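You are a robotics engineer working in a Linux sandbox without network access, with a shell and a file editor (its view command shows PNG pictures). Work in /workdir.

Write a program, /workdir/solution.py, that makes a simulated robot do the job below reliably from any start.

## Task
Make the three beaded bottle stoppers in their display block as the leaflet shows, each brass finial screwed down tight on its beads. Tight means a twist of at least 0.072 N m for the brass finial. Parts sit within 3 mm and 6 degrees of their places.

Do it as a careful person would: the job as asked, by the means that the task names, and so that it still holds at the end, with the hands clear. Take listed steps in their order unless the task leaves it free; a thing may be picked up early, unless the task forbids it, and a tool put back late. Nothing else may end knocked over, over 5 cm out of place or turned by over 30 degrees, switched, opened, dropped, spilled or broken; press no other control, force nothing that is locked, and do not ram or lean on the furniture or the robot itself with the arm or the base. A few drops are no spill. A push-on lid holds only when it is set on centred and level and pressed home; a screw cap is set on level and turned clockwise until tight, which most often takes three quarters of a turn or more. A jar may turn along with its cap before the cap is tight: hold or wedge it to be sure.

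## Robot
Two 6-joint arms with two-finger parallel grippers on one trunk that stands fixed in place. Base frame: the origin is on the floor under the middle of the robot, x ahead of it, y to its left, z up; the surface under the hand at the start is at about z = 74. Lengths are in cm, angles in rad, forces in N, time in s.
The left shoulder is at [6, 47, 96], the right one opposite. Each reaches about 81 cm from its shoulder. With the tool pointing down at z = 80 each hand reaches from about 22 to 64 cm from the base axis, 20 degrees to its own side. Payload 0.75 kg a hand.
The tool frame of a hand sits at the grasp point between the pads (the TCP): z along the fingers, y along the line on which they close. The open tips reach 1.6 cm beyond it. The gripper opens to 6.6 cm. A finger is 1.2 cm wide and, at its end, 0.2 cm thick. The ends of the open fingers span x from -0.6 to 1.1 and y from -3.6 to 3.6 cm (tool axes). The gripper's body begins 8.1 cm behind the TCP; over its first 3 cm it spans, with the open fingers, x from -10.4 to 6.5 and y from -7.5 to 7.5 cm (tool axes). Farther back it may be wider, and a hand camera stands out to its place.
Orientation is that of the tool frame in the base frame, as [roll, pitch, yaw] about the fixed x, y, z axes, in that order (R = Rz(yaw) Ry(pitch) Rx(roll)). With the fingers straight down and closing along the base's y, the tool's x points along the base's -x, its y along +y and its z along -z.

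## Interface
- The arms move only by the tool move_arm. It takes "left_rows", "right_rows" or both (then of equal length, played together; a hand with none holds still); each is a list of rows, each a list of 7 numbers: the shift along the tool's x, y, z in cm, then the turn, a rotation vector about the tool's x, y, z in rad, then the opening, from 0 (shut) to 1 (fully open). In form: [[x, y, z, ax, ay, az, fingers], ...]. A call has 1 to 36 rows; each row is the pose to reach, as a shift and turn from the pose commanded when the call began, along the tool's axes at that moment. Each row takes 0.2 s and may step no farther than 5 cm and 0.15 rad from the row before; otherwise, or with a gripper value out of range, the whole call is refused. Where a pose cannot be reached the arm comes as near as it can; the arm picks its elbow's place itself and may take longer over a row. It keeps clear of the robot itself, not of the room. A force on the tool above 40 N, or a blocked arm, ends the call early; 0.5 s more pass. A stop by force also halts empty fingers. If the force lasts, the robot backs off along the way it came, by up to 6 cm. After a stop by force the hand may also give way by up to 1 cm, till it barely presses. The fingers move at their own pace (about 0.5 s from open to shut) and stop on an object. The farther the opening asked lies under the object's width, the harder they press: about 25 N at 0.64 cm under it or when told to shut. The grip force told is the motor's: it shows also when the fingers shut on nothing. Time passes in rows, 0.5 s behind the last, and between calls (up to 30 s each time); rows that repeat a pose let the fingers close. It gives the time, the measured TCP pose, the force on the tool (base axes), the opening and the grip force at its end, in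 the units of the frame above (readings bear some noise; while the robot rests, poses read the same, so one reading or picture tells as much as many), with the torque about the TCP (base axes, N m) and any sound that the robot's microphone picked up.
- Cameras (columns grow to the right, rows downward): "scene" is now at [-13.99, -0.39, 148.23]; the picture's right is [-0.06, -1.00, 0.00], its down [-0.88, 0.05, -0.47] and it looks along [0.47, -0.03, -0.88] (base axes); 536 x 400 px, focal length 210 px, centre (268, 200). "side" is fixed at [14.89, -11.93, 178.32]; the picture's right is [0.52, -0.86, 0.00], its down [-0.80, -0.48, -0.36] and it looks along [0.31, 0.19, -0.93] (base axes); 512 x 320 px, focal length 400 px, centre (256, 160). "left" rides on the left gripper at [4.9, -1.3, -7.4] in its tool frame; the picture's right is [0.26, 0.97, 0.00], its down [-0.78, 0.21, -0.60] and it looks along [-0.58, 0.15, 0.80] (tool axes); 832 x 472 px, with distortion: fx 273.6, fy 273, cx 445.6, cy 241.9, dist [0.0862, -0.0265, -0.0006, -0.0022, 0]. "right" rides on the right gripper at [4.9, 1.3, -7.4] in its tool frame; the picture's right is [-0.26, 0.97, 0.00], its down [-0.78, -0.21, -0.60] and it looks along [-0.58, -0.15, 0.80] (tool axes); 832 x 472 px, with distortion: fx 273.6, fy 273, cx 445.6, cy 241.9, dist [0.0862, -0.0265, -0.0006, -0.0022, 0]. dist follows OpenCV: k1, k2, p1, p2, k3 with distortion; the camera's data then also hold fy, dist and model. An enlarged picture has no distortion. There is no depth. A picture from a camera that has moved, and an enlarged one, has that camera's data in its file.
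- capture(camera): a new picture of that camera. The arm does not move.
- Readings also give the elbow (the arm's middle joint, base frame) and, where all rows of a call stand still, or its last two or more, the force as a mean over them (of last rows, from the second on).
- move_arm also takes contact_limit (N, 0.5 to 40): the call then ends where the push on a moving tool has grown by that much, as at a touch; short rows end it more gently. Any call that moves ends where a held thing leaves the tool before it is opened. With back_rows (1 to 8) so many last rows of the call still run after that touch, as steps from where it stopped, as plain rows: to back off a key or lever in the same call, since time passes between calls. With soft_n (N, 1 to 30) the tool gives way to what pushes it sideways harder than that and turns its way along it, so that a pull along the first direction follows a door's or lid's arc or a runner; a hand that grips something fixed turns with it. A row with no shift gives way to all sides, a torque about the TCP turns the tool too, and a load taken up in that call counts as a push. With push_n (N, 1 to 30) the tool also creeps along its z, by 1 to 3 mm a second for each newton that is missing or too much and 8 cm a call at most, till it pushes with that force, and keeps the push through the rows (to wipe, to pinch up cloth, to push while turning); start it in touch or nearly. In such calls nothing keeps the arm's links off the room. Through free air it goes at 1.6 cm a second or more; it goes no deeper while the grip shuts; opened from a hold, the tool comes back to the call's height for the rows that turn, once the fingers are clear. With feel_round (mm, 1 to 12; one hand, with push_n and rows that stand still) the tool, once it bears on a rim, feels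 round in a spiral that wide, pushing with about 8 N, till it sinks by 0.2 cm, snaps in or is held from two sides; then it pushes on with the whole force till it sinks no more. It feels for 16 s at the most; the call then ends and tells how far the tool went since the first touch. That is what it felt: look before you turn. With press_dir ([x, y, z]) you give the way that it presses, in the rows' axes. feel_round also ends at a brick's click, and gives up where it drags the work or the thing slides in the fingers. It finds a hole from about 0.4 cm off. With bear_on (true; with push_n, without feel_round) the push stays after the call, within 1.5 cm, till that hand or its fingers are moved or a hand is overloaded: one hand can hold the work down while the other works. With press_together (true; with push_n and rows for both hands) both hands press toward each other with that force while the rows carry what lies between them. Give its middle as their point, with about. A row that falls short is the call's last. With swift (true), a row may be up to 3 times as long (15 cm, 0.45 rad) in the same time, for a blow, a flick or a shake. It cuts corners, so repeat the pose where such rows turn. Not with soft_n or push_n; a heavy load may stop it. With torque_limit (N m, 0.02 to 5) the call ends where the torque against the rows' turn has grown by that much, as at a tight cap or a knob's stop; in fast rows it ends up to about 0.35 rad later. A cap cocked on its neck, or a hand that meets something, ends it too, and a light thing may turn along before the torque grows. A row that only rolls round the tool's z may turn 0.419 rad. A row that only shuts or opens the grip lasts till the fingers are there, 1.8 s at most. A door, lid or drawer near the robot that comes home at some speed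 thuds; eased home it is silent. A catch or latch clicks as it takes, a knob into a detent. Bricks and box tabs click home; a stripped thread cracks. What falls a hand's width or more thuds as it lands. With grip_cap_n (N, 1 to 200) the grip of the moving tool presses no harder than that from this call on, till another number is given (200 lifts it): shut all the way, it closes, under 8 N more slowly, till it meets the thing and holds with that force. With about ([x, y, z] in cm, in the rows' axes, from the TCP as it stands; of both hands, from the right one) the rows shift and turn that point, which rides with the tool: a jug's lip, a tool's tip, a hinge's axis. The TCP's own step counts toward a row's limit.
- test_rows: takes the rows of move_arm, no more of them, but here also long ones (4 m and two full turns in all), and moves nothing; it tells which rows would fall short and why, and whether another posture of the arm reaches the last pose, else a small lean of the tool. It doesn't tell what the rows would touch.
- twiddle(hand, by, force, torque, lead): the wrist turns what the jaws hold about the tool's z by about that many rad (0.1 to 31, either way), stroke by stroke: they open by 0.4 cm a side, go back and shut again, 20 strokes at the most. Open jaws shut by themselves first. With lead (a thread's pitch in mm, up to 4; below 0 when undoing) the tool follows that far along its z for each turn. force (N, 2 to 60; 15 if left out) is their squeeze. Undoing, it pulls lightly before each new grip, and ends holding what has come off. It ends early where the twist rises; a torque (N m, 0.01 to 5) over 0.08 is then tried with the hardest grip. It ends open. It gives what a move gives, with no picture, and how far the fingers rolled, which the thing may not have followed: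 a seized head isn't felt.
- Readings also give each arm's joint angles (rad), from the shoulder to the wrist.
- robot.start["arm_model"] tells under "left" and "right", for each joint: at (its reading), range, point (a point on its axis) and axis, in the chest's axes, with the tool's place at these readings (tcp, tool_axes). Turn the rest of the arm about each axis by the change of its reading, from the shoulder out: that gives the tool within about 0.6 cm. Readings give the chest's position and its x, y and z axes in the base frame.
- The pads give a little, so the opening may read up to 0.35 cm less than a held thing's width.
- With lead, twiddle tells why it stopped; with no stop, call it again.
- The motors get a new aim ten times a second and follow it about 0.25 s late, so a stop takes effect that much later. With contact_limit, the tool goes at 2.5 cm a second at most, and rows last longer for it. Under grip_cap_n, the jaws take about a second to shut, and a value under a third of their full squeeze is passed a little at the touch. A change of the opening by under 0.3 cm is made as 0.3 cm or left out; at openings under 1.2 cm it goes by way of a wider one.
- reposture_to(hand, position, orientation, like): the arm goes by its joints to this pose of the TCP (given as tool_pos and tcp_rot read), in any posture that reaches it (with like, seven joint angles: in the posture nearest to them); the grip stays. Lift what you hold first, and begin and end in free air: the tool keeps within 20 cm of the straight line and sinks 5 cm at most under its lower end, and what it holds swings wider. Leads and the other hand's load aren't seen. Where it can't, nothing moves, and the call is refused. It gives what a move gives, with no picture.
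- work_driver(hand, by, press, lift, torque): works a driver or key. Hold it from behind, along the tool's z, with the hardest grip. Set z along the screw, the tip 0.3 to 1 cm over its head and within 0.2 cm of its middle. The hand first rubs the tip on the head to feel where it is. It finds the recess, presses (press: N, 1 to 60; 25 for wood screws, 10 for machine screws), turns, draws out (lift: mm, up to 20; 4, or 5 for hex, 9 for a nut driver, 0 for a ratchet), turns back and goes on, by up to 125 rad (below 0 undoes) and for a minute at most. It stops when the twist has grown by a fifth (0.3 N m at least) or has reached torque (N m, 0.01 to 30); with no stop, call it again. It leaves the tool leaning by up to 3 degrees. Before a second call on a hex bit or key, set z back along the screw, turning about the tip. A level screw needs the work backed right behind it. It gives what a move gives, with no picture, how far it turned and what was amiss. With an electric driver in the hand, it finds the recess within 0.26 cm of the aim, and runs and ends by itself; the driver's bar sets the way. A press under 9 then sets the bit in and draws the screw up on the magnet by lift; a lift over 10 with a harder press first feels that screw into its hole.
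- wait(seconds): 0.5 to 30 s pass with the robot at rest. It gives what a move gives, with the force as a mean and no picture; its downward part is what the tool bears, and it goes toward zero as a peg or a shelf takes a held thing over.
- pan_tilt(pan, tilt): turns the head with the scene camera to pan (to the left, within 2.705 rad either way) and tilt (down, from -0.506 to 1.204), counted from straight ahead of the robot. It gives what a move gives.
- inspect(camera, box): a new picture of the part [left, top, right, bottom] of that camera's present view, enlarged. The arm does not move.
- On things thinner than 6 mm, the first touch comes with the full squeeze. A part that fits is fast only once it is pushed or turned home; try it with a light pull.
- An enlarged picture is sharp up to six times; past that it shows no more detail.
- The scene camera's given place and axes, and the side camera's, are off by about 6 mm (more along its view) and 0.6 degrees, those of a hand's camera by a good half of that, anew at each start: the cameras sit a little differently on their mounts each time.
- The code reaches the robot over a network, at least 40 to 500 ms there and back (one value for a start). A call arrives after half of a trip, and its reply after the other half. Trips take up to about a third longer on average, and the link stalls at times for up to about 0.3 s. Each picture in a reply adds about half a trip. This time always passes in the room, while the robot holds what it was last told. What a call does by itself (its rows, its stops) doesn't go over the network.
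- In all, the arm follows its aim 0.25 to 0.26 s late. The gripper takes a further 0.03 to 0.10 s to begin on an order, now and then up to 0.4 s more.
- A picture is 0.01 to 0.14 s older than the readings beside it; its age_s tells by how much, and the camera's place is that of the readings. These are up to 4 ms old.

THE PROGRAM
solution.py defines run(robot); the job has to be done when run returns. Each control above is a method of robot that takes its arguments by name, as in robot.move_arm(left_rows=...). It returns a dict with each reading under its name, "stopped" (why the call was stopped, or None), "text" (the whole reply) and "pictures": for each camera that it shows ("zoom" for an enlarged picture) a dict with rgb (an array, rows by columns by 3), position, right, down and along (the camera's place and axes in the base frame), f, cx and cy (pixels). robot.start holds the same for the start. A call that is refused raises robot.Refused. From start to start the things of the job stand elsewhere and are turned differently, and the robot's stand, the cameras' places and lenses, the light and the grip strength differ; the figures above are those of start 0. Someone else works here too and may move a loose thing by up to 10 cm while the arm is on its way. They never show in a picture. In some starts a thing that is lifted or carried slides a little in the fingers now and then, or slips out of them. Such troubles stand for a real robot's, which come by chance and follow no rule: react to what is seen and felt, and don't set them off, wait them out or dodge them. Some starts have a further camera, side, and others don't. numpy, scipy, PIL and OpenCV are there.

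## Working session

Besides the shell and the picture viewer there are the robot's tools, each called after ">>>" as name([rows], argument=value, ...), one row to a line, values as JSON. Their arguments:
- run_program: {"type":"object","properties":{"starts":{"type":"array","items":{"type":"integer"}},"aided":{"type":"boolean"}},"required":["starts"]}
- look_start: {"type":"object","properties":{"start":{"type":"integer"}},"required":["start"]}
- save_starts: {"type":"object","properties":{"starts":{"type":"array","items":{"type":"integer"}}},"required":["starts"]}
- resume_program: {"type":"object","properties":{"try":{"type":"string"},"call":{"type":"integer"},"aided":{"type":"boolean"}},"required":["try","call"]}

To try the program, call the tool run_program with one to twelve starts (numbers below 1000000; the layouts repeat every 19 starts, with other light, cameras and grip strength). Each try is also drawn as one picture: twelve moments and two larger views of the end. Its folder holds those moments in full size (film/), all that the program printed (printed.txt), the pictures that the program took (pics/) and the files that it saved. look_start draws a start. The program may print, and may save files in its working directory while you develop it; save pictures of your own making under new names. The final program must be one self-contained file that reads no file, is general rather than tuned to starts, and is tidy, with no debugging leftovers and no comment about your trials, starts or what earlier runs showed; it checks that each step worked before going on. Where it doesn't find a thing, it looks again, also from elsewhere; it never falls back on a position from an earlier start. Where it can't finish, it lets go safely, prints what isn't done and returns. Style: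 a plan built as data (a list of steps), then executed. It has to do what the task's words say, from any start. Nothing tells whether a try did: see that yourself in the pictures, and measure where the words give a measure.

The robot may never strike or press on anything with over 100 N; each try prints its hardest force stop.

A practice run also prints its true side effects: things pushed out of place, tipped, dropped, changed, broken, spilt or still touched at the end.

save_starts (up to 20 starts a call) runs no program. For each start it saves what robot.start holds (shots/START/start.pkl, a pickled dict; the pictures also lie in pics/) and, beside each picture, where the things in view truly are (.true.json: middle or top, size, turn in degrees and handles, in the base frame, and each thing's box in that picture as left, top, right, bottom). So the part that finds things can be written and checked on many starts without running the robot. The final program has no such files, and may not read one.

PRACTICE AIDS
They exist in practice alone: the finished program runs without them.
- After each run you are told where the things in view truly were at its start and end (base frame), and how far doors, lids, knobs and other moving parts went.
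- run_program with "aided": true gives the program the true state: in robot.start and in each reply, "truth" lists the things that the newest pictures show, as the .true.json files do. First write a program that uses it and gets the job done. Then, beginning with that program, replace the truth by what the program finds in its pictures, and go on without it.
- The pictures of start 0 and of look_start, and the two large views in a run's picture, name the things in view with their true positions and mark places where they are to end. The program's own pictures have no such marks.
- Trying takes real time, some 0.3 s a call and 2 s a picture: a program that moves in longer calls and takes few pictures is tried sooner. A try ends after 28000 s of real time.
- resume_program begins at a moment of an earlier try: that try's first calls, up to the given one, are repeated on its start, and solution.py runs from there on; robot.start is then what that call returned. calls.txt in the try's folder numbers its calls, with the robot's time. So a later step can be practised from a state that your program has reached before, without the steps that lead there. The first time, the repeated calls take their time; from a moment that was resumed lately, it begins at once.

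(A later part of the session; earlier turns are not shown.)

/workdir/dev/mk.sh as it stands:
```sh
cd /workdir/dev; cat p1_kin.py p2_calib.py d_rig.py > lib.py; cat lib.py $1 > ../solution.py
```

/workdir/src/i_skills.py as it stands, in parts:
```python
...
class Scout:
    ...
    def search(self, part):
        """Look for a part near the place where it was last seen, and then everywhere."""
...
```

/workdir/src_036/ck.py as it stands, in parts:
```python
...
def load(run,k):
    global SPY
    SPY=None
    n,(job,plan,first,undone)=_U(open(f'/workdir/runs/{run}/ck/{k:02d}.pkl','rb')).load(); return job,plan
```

```bash
cd /workdir/src; cat > t45.py <<'E'
import pickle,re,sys,numpy as np
wrap=lambda a,p=360:(a+p/2)%p-p/2
run=sys.argv[1]; d='/workdir/runs/'+run; log=pickle.load(open(d+'/spy.pkl','rb'))['log']
L=open(d+'/log.txt').read().split('\n'); steps=[int(x) for x in sys.argv[2:]]
for k in steps:
    i=[j for j,l in enumerate(L) if 'STEP %d '%k in l][0]; j=[j for j,l in enumerate(L) if 'STEP %d '%(k+1) in l][0]
    rows=[];last=None;hold=''
    for l in L[i:j]:
        if 'swings' in l: print(l[-40:])
        if ' hold ' in l: hold=l.split()[-2]; nh=int(l.split()[0])
        m=re.search(r'true (\[.*?\]) yaw',l)
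        if m and 'watch' in l:
            n=int(l.split()[0]); T=log[n][2]['truth']; c=np.array(eval(m[1]))
            Y=[]
            for name in ('finial','barrel','round','cube','stem'):
                t=min([t for t in T if name in t['name']],key=lambda t:np.hypot(*(np.array(t['centre'])-c)[:2]),default=None); Y.append(t['yaw'] if t else 0)
            Y=np.array(Y); ch=None if last is None else -wrap(Y-last); last=Y
        m=re.search(r'stroke (\d+) stage (\d+)',l)
        if m:
            h='left' if 'left_rows' in log[nh][1] else 'right'
            r=log[nh+1][2]
            rows.append('%s s%s hold %s F%.0f -> %.2f F%.0f turn fin/bar/rnd/cube/stem %s'%(m[1],m[2],hold,log[nh][2][h+'_finger_force'],r[h+'_opening'],r[h+'_finger_force'],ch))
    print('\n'.join(rows[-10:]))
E
python3 t45.py 038_start58 6 18; python3 t45.py 038_start64 12;  python3 t45.py 038_start74 6
```

```text
 ('r', 7, -15)] left [ 0.39 -0.31 -0.87]
105 s1 hold 1.49 F30 -> 1.49 F30 turn fin/bar/rnd/cube/stem [103.  -2.  -2.  -2.  -2.]
105 s1 hold 1.49 F30 -> 1.49 F30 turn fin/bar/rnd/cube/stem [106.   2.   1.   2.   1.]
105 s1 hold 1.43 F30 -> 1.43 F30 turn fin/bar/rnd/cube/stem [106.  -1.  -0.  -1.  -0.]
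105 s1 hold 1.49 F31 -> 1.43 F30 turn fin/bar/rnd/cube/stem [94.  1.  1.  1.  1.]
105 s2 hold 1.49 F30 -> 1.46 F30 turn fin/bar/rnd/cube/stem [81. 53. 53. 54. 53.]
45 s3 hold 1.49 F30 -> 1.46 F30 turn fin/bar/rnd/cube/stem [17. 18. 18. 17. 17.]
45 s4 hold 1.43 F30 -> 1.49 F30 turn fin/bar/rnd/cube/stem [23. 20. 20. 21. 21.]
45 s4 hold 1.49 F30 -> 1.49 F30 turn fin/bar/rnd/cube/stem [-0. -0. -0. -1. -0.]
45 s4 hold 1.49 F30 -> 1.49 F30 turn fin/bar/rnd/cube/stem [2. 2. 2. 2. 2.]
45 s4 hold 1.49 F30 -> 1.49 F30 turn fin/bar/rnd/cube/stem [ 2. -0. -0.  1. -0.]
 ('r', 0, -22)] left [ 0.37 -0.34 -0.87]
98 s1 hold 1.46 F30 -> 1.43 F30 turn fin/bar/rnd/cube/stem [95. -1. -1. -1. -1.]
98 s1 hold 1.46 F30 -> 1.46 F30 turn fin/bar/rnd/cube/stem [94. -1. -1. -1. -2.]
98 s2 hold 1.49 F30 -> 1.43 F30 turn fin/bar/rnd/cube/stem [83. 26. 26. 26. 26.]
45 s3 hold 1.49 F30 -> 1.49 F31 turn fin/bar/rnd/cube/stem [42. 24. 24. 24. 24.]
45 s4 hold 1.49 F30 -> 1.43 F30 turn fin/bar/rnd/cube/stem [23. 22. 22. 22. 22.]
45 s5 hold 1.43 F30 -> 1.49 F30 turn fin/bar/rnd/cube/stem [22. 22. 22. 22. 22.]
45 s6 hold 1.49 F30 -> 1.43 F29 turn fin/bar/rnd/cube/stem [22. 22. 22. 22. 22.]
45 s7 hold 1.43 F30 -> 1.49 F30 turn fin/bar/rnd/cube/stem [24. 23. 23. 23. 23.]
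45 s8 hold 1.49 F30 -> 1.43 F30 turn fin/bar/rnd/cube/stem [21. 21. 21. 21. 21.]
45 s9 hold 1.43 F30 -> 1.49 F30 turn fin/bar/rnd/cube/stem [25. 25. 25. 25. 25.]
('l', 45, -15)] left [ 0.38 -0.32 -0.87]
105 s1 hold 1.48 F33 -> 1.48 F33 turn fin/bar/rnd/cube/stem [107.  -0.  -0.   1.   1.]
105 s1 hold 1.44 F33 -> 1.44 F33 turn fin/bar/rnd/cube/stem [105.  80.  76.   8.   7.]
105 s2 hold 1.49 F33 -> 1.44 F33 turn fin/bar/rnd/cube/stem [92. 15. 15. 15. 14.]
45 s3 hold 1.47 F33 -> 1.49 F33 turn fin/bar/rnd/cube/stem [42. 27. 27. 27. 27.]
45 s4 hold 1.49 F33 -> 1.44 F33 turn fin/bar/rnd/cube/stem [21. 21. 21. 21. 22.]
45 s5 hold 1.44 F34 -> 1.47 F33 turn fin/bar/rnd/cube/stem [28. 24. 24. 24. 24.]
45 s6 hold 1.47 F34 -> 1.45 F33 turn fin/bar/rnd/cube/stem [19. 19. 19. 19. 18.]
45 s7 hold 1.45 F33 -> 1.47 F33 turn fin/bar/rnd/cube/stem [26. 25. 25. 25. 26.]
45 s8 hold 1.47 F33 -> 1.45 F33 turn fin/bar/rnd/cube/stem [20. 19. 19. 19. 19.]
45 s9 hold 1.46 F33 -> 1.47 F33 turn fin/bar/rnd/cube/stem [27. 27. 26. 26. 26.]
 ('r', 7, -22)] left [ 0.46 -0.45 -0.77]
45 s2 hold 1.44 F33 -> 1.44 F33 turn fin/bar/rnd/cube/stem [45.  7.  6.  1.  1.]
45 s2 hold 1.44 F33 -> 1.44 F33 turn fin/bar/rnd/cube/stem [45.  7.  4. -0. -1.]
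45 s2 hold 1.44 F33 -> 1.44 F33 turn fin/bar/rnd/cube/stem [45.  1.  2. -0. -1.]
45 s2 hold 1.44 F33 -> 1.44 F33 turn fin/bar/rnd/cube/stem [45.  3.  3.  3.  3.]
45 s2 hold 1.44 F33 -> 1.44 F33 turn fin/bar/rnd/cube/stem [44.  2.  2.  2.  3.]
45 s2 hold 1.44 F33 -> 1.44 F33 turn fin/bar/rnd/cube/stem [45.  1. -0. -0. -0.]
45 s2 hold 1.44 F33 -> 1.44 F32 turn fin/bar/rnd/cube/stem [44. -1. -0. -1. -1.]
45 s2 hold 1.44 F33 -> 1.44 F33 turn fin/bar/rnd/cube/stem [45.  6.  5.  6.  5.]
45 s2 hold 1.44 F34 -> 1.44 F33 turn fin/bar/rnd/cube/stem [45.  4.  5.  4.  4.]
45 s3 hold 1.44 F33 -> 1.44 F33 turn fin/bar/rnd/cube/stem [44. 33. 33. 34. 34.]
```

```bash
cd /workdir/src; for r in 031 032 033; do echo "== $r"; grep " M " ../runs/${r}_start42/log.txt | python3 -c "
import sys,re
o=[]
for l in sys.stdin:
    m=re.search(r'M\s+(\w+) net (\S+) stem (\S+) tilt (\S+) (\S+).* open (\S+) .* T (\S+)',l)
    if m[1]=='a': o.append('\nA(t%s,%s,st%d)'%(m[4],m[6],float(m[3])))
    elif m[1]!='o': o.append('%d:%d'%(float(m[2]),-100*float(m[7]) ))
print(' '.join(o))"; done; grep " M " ../runs/034_start42/log.txt | tail -32 | awk 'NR%4==0' | cut -c13-190
```

```text
== 031
== 032
0:0 
A(t19,3.2,st0) 0:-1 0:-1 0:-1 0:0 0:-2 0:1 0:-1 0:0 
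A(t18,2.81,st0) 1:-1 1:-2 1:-2 1:-1 1:0 1:0 1:0 1:-1 
A(t16,0.0,st-19) 1:-3 1:0 1:2 1:0 1:0 1:-2 1:1 1:-1 
A(t20,0.0,st-22) 1:1 1:0 1:1 1:0 1:0 1:-1 1:3 1:2 
A(t27,0.0,st-24) 2:4 2:3 2:0 2:0 2:-2 2:0 2:-2 2:2 
A(t27,0.0,st-24) 2:0 2:0 2:-2 2:-2 2:-3 2:0 2:0 2:2 
A(t27,0.0,st-24) 2:0 2:1 2:-2 2:3 2:0 2:3 2:2 2:-2 
A(t27,0.0,st-24) 2:-1 2:1 2:2 2:1 2:0 2:4 2:-2 2:0 
A(t27,0.0,st-24) 2:0 2:0 2:1 2:-2 2:0 2:0 2:0 2:0 
A(t27,0.0,st-24) 2:0 2:1 2:4 2:1 2:1 2:0 2:0 2:-2 
A(t27,0.0,st-24) 2:1 2:2 2:0 2:0 2:0 2:0 2:0 2:-1 
A(t28,0.0,st-24) 3:1 3:2 3:-2 3:4 3:1 3:2 3:-1 3:-2 
A(t28,0.0,st-25) 3:2 3:0 3:0 3:3 3:1 3:0 3:1 3:2 
A(t28,0.0,st-25) 3:-2 3:-1 3:-3 3:1 3:-2 3:1 3:0 3:0 
A(t28,0.0,st-25) 3:-1 3:2 3:-3 3:0 3:1 3:1 3:2 3:2 
A(t28,0.0,st-25) 3:-3 3:-3 3:2 3:-1 3:3 3:-2 3:-1 3:0 
A(t28,0.0,st-25) 2:0 2:2 2:1 2:1 2:2 2:0 2:0 2:-1 
A(t28,0.0,st-25) 2:-1 2:-1 2:0 2:3 2:1 2:-2 2:-2 2:0
== 033
0:2 
A(t0,3.2,st0) 0:1 0:2 0:-2 0:-1 0:0 0:0 0:3 0:-2 
A(t0,2.81,st0) 0:2 0:1 0:-1 0:0 0:1 0:0 0:0 0:-3 
A(t0,1.48,st0) -7:-1 -15:-3 -22:-2 -29:-2 -37:-3 -45:1 -52:-5 -60:-1 
A(t1,1.48,st0) -52:5 -44:3 -37:6 -29:0 -22:0 -14:7 -7:6 1:8 
A(t1,1.4,st0) 8:9 16:3 23:4 31:8 38:5 46:7 53:3 60:12 
A(t0,1.46,st0) 61:0 64:11 71:5 79:9 86:10 93:11 100:12 108:16 
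A(t0,1.48,st0) 108:-4 109:10 116:7 124:11 131:9 138:11 145:11 153:11 
A(t0,1.48,st0) 153:0 153:10 158:19 165:20 172:23 178:27 186:25 193:27 
A(t1,1.43,st0) 193:10 197:13 205:13 212:14 219:17 226:18 233:18 241:17 
A(t1,1.46,st0) 241:1 242:19 249:17 256:21 262:17 270:15 277:14 284:15 
A(t1,1.46,st0) 285:2 285:19 285:23 285:20 286:14 286:4 286:-3 286:17 
A(t1,1.46,st0) 285:-2 286:15 292:25 292:28 292:20 292:12 292:5 292:0 
A(t1,1.61,st0) 292:1 292:-4 292:-1 292:9 292:23 292:10 292:16 292:-7 
A(t1,1.48,st0) 292:0 292:7 292:26 292:28 292:19 292:11 292:3 292:2 
A(t1,1.48,st0) 292:4 292:5 292:26 292:27 292:18 292:15 292:5 292:4 
A(t1,1.4,st0) 292:-28 291:-21 291:-11 291:-9 291:0 290:-12 290:-27 286:-9 
A(t0,1.4,st-1) 286:-20 285:-26 285:-17 285:-14 285:-1 285:2 285:-22 285:-26 
A(t0,1.64,st-1) 285:-19 285:-6 285:-5 285:-9 284:-31 284:-23 284:-15 284:-16
M   s net 54.0 stem 0.0 tilt 3 3 [40.0, 11.5, 94.4] [40.1, 11.8, 88.8] open 1.43 2.52 33.0 F [2.5, -2.4, 3.1] T -0.158 TR -0.12
M   s net 64.0 stem 0.0 tilt 3 3 [40.1, 11.5, 94.3] [40.1, 11.7, 88.8] open 1.48 2.52 32.9 F [3.6, -3.2, -0.4] T -0.168 TR -0.17
M   o net 65.0 stem -1.0 tilt 3 3 [39.9, 11.5, 94.3] [40.0, 11.8, 88.7] open 2.83 2.52 0.1 F [4.1, -3.2, 0.7] T -0.009 TR -0.02
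M   s net 65.0 stem 0.0 tilt 3 3 [40.0, 11.5, 94.3] [40.0, 11.8, 88.7] open 1.43 2.52 32.8 F [1.4, -2.3, 0.0] T -0.179 TR -0.18
M   s net 67.0 stem 0.0 tilt 2 2 [40.0, 11.5, 94.3] [40.1, 11.7, 88.7] open 1.48 2.52 32.8 F [1.9, -2.4, 0.8] T -0.107 TR -0.12
M   s net 67.0 stem 0.0 tilt 2 2 [40.1, 11.5, 94.2] [40.1, 11.7, 88.7] open 1.48 2.52 33.0 F [1.8, -1.8, 1.5] T -0.081 TR -0.12
M   s net 68.0 stem 0.0 tilt 2 2 [40.0, 11.6, 94.2] [40.0, 11.8, 88.7] open 1.48 2.52 33.2 F [2.8, -2.7, 0.4] T -0.208 TR -0.22
M   o net 69.0 stem 0.0 tilt 2 2 [39.9, 11.6, 94.2] [40.0, 11.8, 88.7] open 2.83 2.52 0.0 F [3.1, -2.1, 1.3] T -0.009 TR -0.01Traceback (most recent call last):
  File "<string>", line 6, in <module>
    if m[1]=='a': o.append('\nA(t%s,%s,st%d)'%(m[4],m[6],float(m[3])))
       ~^^^
TypeError: 'NoneType' object is not subscriptable
```

```bash
cd /workdir/src; cat > t46.py <<'E'
import pickle,re,sys,glob,numpy as np
wrap=lambda a,p=360:(a+p/2)%p-p/2
rows=[]
for d in sorted(glob.glob('/workdir/runs/03[68]_*')):
    log=pickle.load(open(d+'/spy.pkl','rb'))['log']; last=None; net=0; fin=False; stage=0; prev=0
    for l in open(d+'/log.txt'):
        if '====' in l:
            if 'screw' not in l: last=None; net=0
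            fin='finial' in l; stage=0
        if 'swings' in l: lean=np.degrees(np.arccos(-float(l.split()[-1][:-1])))
        if ' hold ' in l: nh=int(l.split()[0]); prev=net
        m=re.search(r'true (\[.*?\]) yaw (\S+) tilt (\S+) stem (\[.*?\]) yaw (\S+)',l)
        if m and fin:
            f,s=float(m[2]),float(m[5])
            if ' miss ' in l: net=0
            elif last: net-=wrap(f-s-last[0]+last[1]); fo=-wrap(s-last[1])
            last=f,s
        m=re.search(r'stroke (\d+) stage (\d+)',l)
        if m:
            h='left' if 'left_rows' in log[nh][1] else 'right'; a=log[nh][2]; k=nh+1
            while log[k][1].get(h+'_rows',[[0]*7])[-1][6]==0 and log[k][0]=='move_arm': k+=1
            b=log[k-1][2]
            rows.append((int(d[-2:]),h=='left',lean,stage,int(m[1]),prev,net-prev,fo,a[h+'_opening'],b[h+'_opening'],a[h+'_finger_force'])); stage=int(m[2])
R=np.array(rows,float); pickle.dump(R,open('/workdir/dev/strokes.pkl','wb'))
S=R[(R[:,5]>2172)&(R[:,4]==45)]
base={s:np.percentile(R[R[:,0]==s][:,9],10) for s in set(R[:,0])}; print(base)
b=np.array([base[s] for s in S[:,0]]); slip=45-S[:,6]-S[:,7]
def show(name,m): print('%-22s n=%3d gain>25: %.2f  follow>35: %.2f slip>14: %.2f  mean gain %.0f'%(name,m.sum(),(S[m,6]>25).mean(),(S[m,7]>35).mean(),(slip[m]>14).mean(),S[m,6].mean()))
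for lo,hi in ((-.1,.015),(.015,.035),(.035,.2)): show('hold %+.2f'%lo,(S[:,8]-b>=lo)&(S[:,8]-b<hi))
for lo,hi in ((-.1,.015),(.015,.035),(.035,.2)): show('end %+.2f'%lo,(S[:,9]-b>=lo)&(S[:,9]-b<hi))
for st in range(2,9): show('stage %d'%st,S[:,3]==st)
for le in (30,40,50): 
  for h in (0,1):
    m=(abs(S[:,2]-le)<4)&(S[:,1]==h)
    if m.any(): show('lean %d %s'%(le,'RL'[h]),m)
for lo,hi in ((2172,2190),(2190,2240),(2240,2600)): show('net %d'%lo,(S[:,5]>lo)&(S[:,5]<=hi))
for s in sorted(set(S[:,0])): show('start %d F%.0f'%(s,np.median(S[S[:,0]==s,10])),S[:,0]==s)
E
python3 t46.py
```

```text
{np.float64(64.0): np.float64(1.44), np.float64(65.0): np.float64(1.44), np.float64(66.0): np.float64(1.45), np.float64(69.0): np.float64(1.4), np.float64(72.0): np.float64(1.45), np.float64(74.0): np.float64(1.44), np.float64(57.0): np.float64(1.45), np.float64(58.0): np.float64(1.43), np.float64(59.0): np.float64(1.44), np.float64(60.0): np.float64(1.46), np.float64(61.0): np.float64(1.45), np.float64(63.0): np.float64(1.46)}
hold -0.10             n= 88 gain>25: 0.41  follow>35: 0.10 slip>14: 0.39  mean gain 20
hold +0.01             n= 30 gain>25: 0.40  follow>35: 0.13 slip>14: 0.53  mean gain 17
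hold +0.04             n= 72 gain>25: 0.36  follow>35: 0.01 slip>14: 0.67  mean gain 15
end -0.10              n= 95 gain>25: 0.53  follow>35: 0.09 slip>14: 0.39  mean gain 22
end +0.01              n= 34 gain>25: 0.24  follow>35: 0.06 slip>14: 0.65  mean gain 13
end +0.04              n= 61 gain>25: 0.26  follow>35: 0.05 slip>14: 0.64  mean gain 12
stage 2                n= 29 gain>25: 0.52  follow>35: 0.10 slip>14: 0.34  mean gain 20
stage 3                n= 50 gain>25: 0.44  follow>35: 0.10 slip>14: 0.48  mean gain 19
stage 4                n= 52 gain>25: 0.35  follow>35: 0.06 slip>14: 0.56  mean gain 17
stage 5                n= 24 gain>25: 0.29  follow>35: 0.08 slip>14: 0.58  mean gain 14
stage 6                n= 19 gain>25: 0.37  follow>35: 0.05 slip>14: 0.47  mean gain 19
stage 7                n= 10 gain>25: 0.40  follow>35: 0.00 slip>14: 0.60  mean gain 17
stage 8                n=  6 gain>25: 0.17  follow>35: 0.00 slip>14: 1.00  mean gain 6
lean 30 R              n= 49 gain>25: 0.37  follow>35: 0.22 slip>14: 0.31  mean gain 19
lean 30 L              n= 80 gain>25: 0.29  follow>35: 0.01 slip>14: 0.74  mean gain 12
lean 40 R              n= 12 gain>25: 1.00  follow>35: 0.00 slip>14: 0.00  mean gain 39
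lean 40 L              n= 49 gain>25: 0.43  follow>35: 0.04 slip>14: 0.49  mean gain 19
net 2172               n= 82 gain>25: 0.23  follow>35: 0.12 slip>14: 0.62  mean gain 12
net 2190               n= 60 gain>25: 0.33  follow>35: 0.05 slip>14: 0.58  mean gain 14
net 2240               n= 48 gain>25: 0.73  follow>35: 0.02 slip>14: 0.25  mean gain 30
start 57 F33           n= 23 gain>25: 0.57  follow>35: 0.09 slip>14: 0.43  mean gain 23
start 58 F30           n= 21 gain>25: 0.00  follow>35: 0.00 slip>14: 1.00  mean gain 1
start 59 F33           n= 14 gain>25: 0.64  follow>35: 0.07 slip>14: 0.14  mean gain 28
start 60 F25           n= 13 gain>25: 0.31  follow>35: 0.00 slip>14: 0.69  mean gain 16
start 61 F22           n= 12 gain>25: 0.58  follow>35: 0.00 slip>14: 0.42  mean gain 26
start 63 F20           n= 12 gain>25: 0.42  follow>35: 0.08 slip>14: 0.42  mean gain 20
start 64 F33           n= 19 gain>25: 0.11  follow>35: 0.16 slip>14: 0.74  mean gain 6
start 65 F33           n= 17 gain>25: 0.29  follow>35: 0.12 slip>14: 0.53  mean gain 15
start 66 F23           n= 15 gain>25: 0.20  follow>35: 0.07 slip>14: 0.60  mean gain 10
start 69 F28           n= 19 gain>25: 0.74  follow>35: 0.00 slip>14: 0.21  mean gain 30
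start 72 F33           n= 11 gain>25: 0.45  follow>35: 0.27 slip>14: 0.36  mean gain 20
start 74 F33           n= 14 gain>25: 0.50  follow>35: 0.07 slip>14: 0.43  mean gain 21
```

```bash
cd /workdir/src; wc -l *.py | tail -40; cat mk.sh; cat spy.py
```

```text
    10 t23.py
    21 t24.py
    11 t25.py
     8 t26.py
     9 t27.py
    15 t28.py
    18 t29.py
    30 t3.py
    10 t30.py
    15 t31.py
    14 t32.py
    25 t33.py
    17 t34.py
    18 t35.py
    16 t36.py
     7 t37.py
    13 t38.py
    26 t39.py
     5 t4.py
    31 t40.py
    14 t41.py
     4 t42.py
    16 t43.py
    20 t44.py
    23 t45.py
    37 t46.py
    14 t5.py
    38 t6.py
    19 t7.py
    17 t8.py
    17 t9.py
    17 t_kin.py
    38 x1.py
     1 x2.py
    20 x3.py
    35 x4.py
    51 x5.py
     2 x6.py
    22 x7.py
  3261 total
cd /workdir/src; cat a_base.py b_calib.py c_shapes.py d_fit.py e_room.py f_cell.py $(ls g_*.py h_*.py i_*.py j_*.py 2>/dev/null) "$@" > ../solution.py


# ================= development wrapper
import pickle as _pk, time as _tm, traceback as _tb, os as _os, builtins as _bi
np.set_printoptions(precision=2, suppress=True, linewidth=200, legacy='1.25')
_LOG = open('log.txt', 'a', buffering=1)
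def note(*a):
    _bi.print('%4d %6.1f' % (SPY.n, SPY.last['clock']), *a, file=_LOG)
def show(way): return ' '.join('%s%s(%d,%d)%s'%(r.arm.hand[0].upper() if i%2==0 else '>','' if i%2==0 or r.final else '@%.0f,%.0f'%tuple(r.part.p[:2]),round(np.degrees(heading_of(r.tool.R[:,1])-np.pi/2)+540)%360-180,round(np.degrees(r.lean)),'snug'*r.snug) for i,r in enumerate(way))
def shot(view, things, text, screens=()):
    img = view.rgb.copy()
    try:
        for u in outline(things, view, view.screens + list(screens), 300)[1]:
            cv2.circle(img, (int(round(u[0] * 16)), int(round(u[1] * 16))), 14, (255, 0, 0), -1, cv2.LINE_AA, 4)
    except Exception as e: text += str(e)
    cv2.putText(img, f'{view.call} {text}', (4, 18), 0, .6, (255, 255, 0), 1, cv2.LINE_AA)
    _os.makedirs('shots', exist_ok=True); cv2.imwrite('shots/%04d.jpg' % view.call, img[..., ::-1])
def check(tag, arm, part, hole, *a):
    T = SPY.last.get('truth') or []; out = ''
    if T:
        p = JOB.cell.block.place(HOLES[hole]); mine = part.pose.p if part.pose is not None else (arm.pose @ arm.load[1]).p
        def near(name, at): return min([t for t in T if name in t['name']], key=lambda t: norm(np.array(t['centre']) - at), default=None)
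        t, s = near(part.shape.name, mine), near('stem', p + 2 * UP)
        if t: out += ' | true %s yaw %s tilt %s' % (t['centre'], t['yaw'], t['tilt'])
        if s and s is not t: out += ' stem %s yaw %s tilt %s' % (s['centre'], s['yaw'], s['tilt'])
    note('  ', tag, *a, out)
class Spy:
    def __init__(s, robot, n=0):
        s.robot, s.start, s.Refused, s.log, s.events, s.n, s.last = robot, robot.start, robot.Refused, [], [], n, robot.start
        s.offset = n; s.log.append(('start', {}, s.strip(robot.start)))
    def strip(s, r):
        r = dict(r); r['pictures'] = {c: {k: v for k, v in p.items() if k != 'rgb'} for c, p in r.get('pictures', {}).items()}
        return r
    def __getattr__(s, name):
        if name.startswith('__'): raise AttributeError(name)
        def f(**k):
            r = getattr(s.robot, name)(**k); s.n += 1
            s.log.append((name, k, s.strip(r))); s.last = {**s.last, **r}
            if r.get('stopped'): note('   !! stopped: %s' % r['stopped'])
            x = [l for l in r['text'].split('\n') if any(w in l for w in ('sound', 'hear', 'thud', 'crack', 'click', 'short'))]
            if x: note('   !!', x)
            return r
        return f
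    def save(s):
        _pk.dump(dict(log=s.log, events=s.events, offset=s.offset), open('spy.pkl', 'wb'))
_look = Arm.look
def look(self, points=None):
    v = _look(self, points); v.call = SPY.n
    SPY.events.append(('view', SPY.n, self.hand, v.joints, self.kinematics.errors.copy(), self.opening, TAG[0]))
    return v
Arm.look = look
TAG = ['survey']
def _names(): return {id(v): k for k, v in globals().items() if isinstance(v, Shape) or (isinstance(v, type) and v.__module__ == Pose.__module__)}
class _P(_pk.Pickler):
    def persistent_id(s, o):
        if isinstance(o, Spy): return 'SPY'
        if isinstance(o, Shape) and o in FINGERS: return 'FINGERS[%d]' % FINGERS.index(o)
        return s.names.get(id(o))
class _U(_pk.Unpickler):
    def persistent_load(s, k): return eval(k, globals())
def checkpoint(state, name):
    _os.makedirs('ck', exist_ok=True)
    with open('ck/%s.pkl' % name, 'wb') as f:
        p = _P(f); p.names = _names(); p.dump((SPY.n, state))
RESUME, STOP, EXPERIMENT = None, None, None
def run(robot):
    global SPY, JOB
    SPY = robot = Spy(robot); t0 = _tm.process_time()
    try:
        if RESUME:
            SPY.n, (job, plan, first, undone) = _U(open(RESUME, 'rb')).load(); JOB = job; SPY.offset = SPY.n
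            if EXPERIMENT: return EXPERIMENT(job)
        else:
            JOB = job = Job(robot)
            if not job.do(Step("look_round"), attempts=3): return print('no survey')
            plan, first, undone = make_plan(job.cell.parts, job.design), 0, []
            note('design', [[str(p) for p in h] for h in job.design], 'block', job.cell.block.p)
            for p in job.cell.parts: note('  ', p, None if p.pose is None else (p.pose.p, p.pose.axis))
        for k in range(first, STOP or len(plan)):
            step = plan[k]; TAG[0] = str(step); note('==== STEP', k, step, 'cpu %.0f' % (_tm.process_time() - t0)); checkpoint((job, plan, k, undone), '%02d' % k)
            given_up = step.hole is not None and any(other.hole == step.hole for other in undone)
            if given_up or not job.do(step): undone.append(step)
        note('==== END'); checkpoint((job, plan, k + 1, undone), '%02d' % (k + 1))
        for step in undone: print(f"Not done: {step}.")
    except BaseException:
        note(_tb.format_exc()); print(_tb.format_exc()[-600:])
    finally:
        SPY.save()
```

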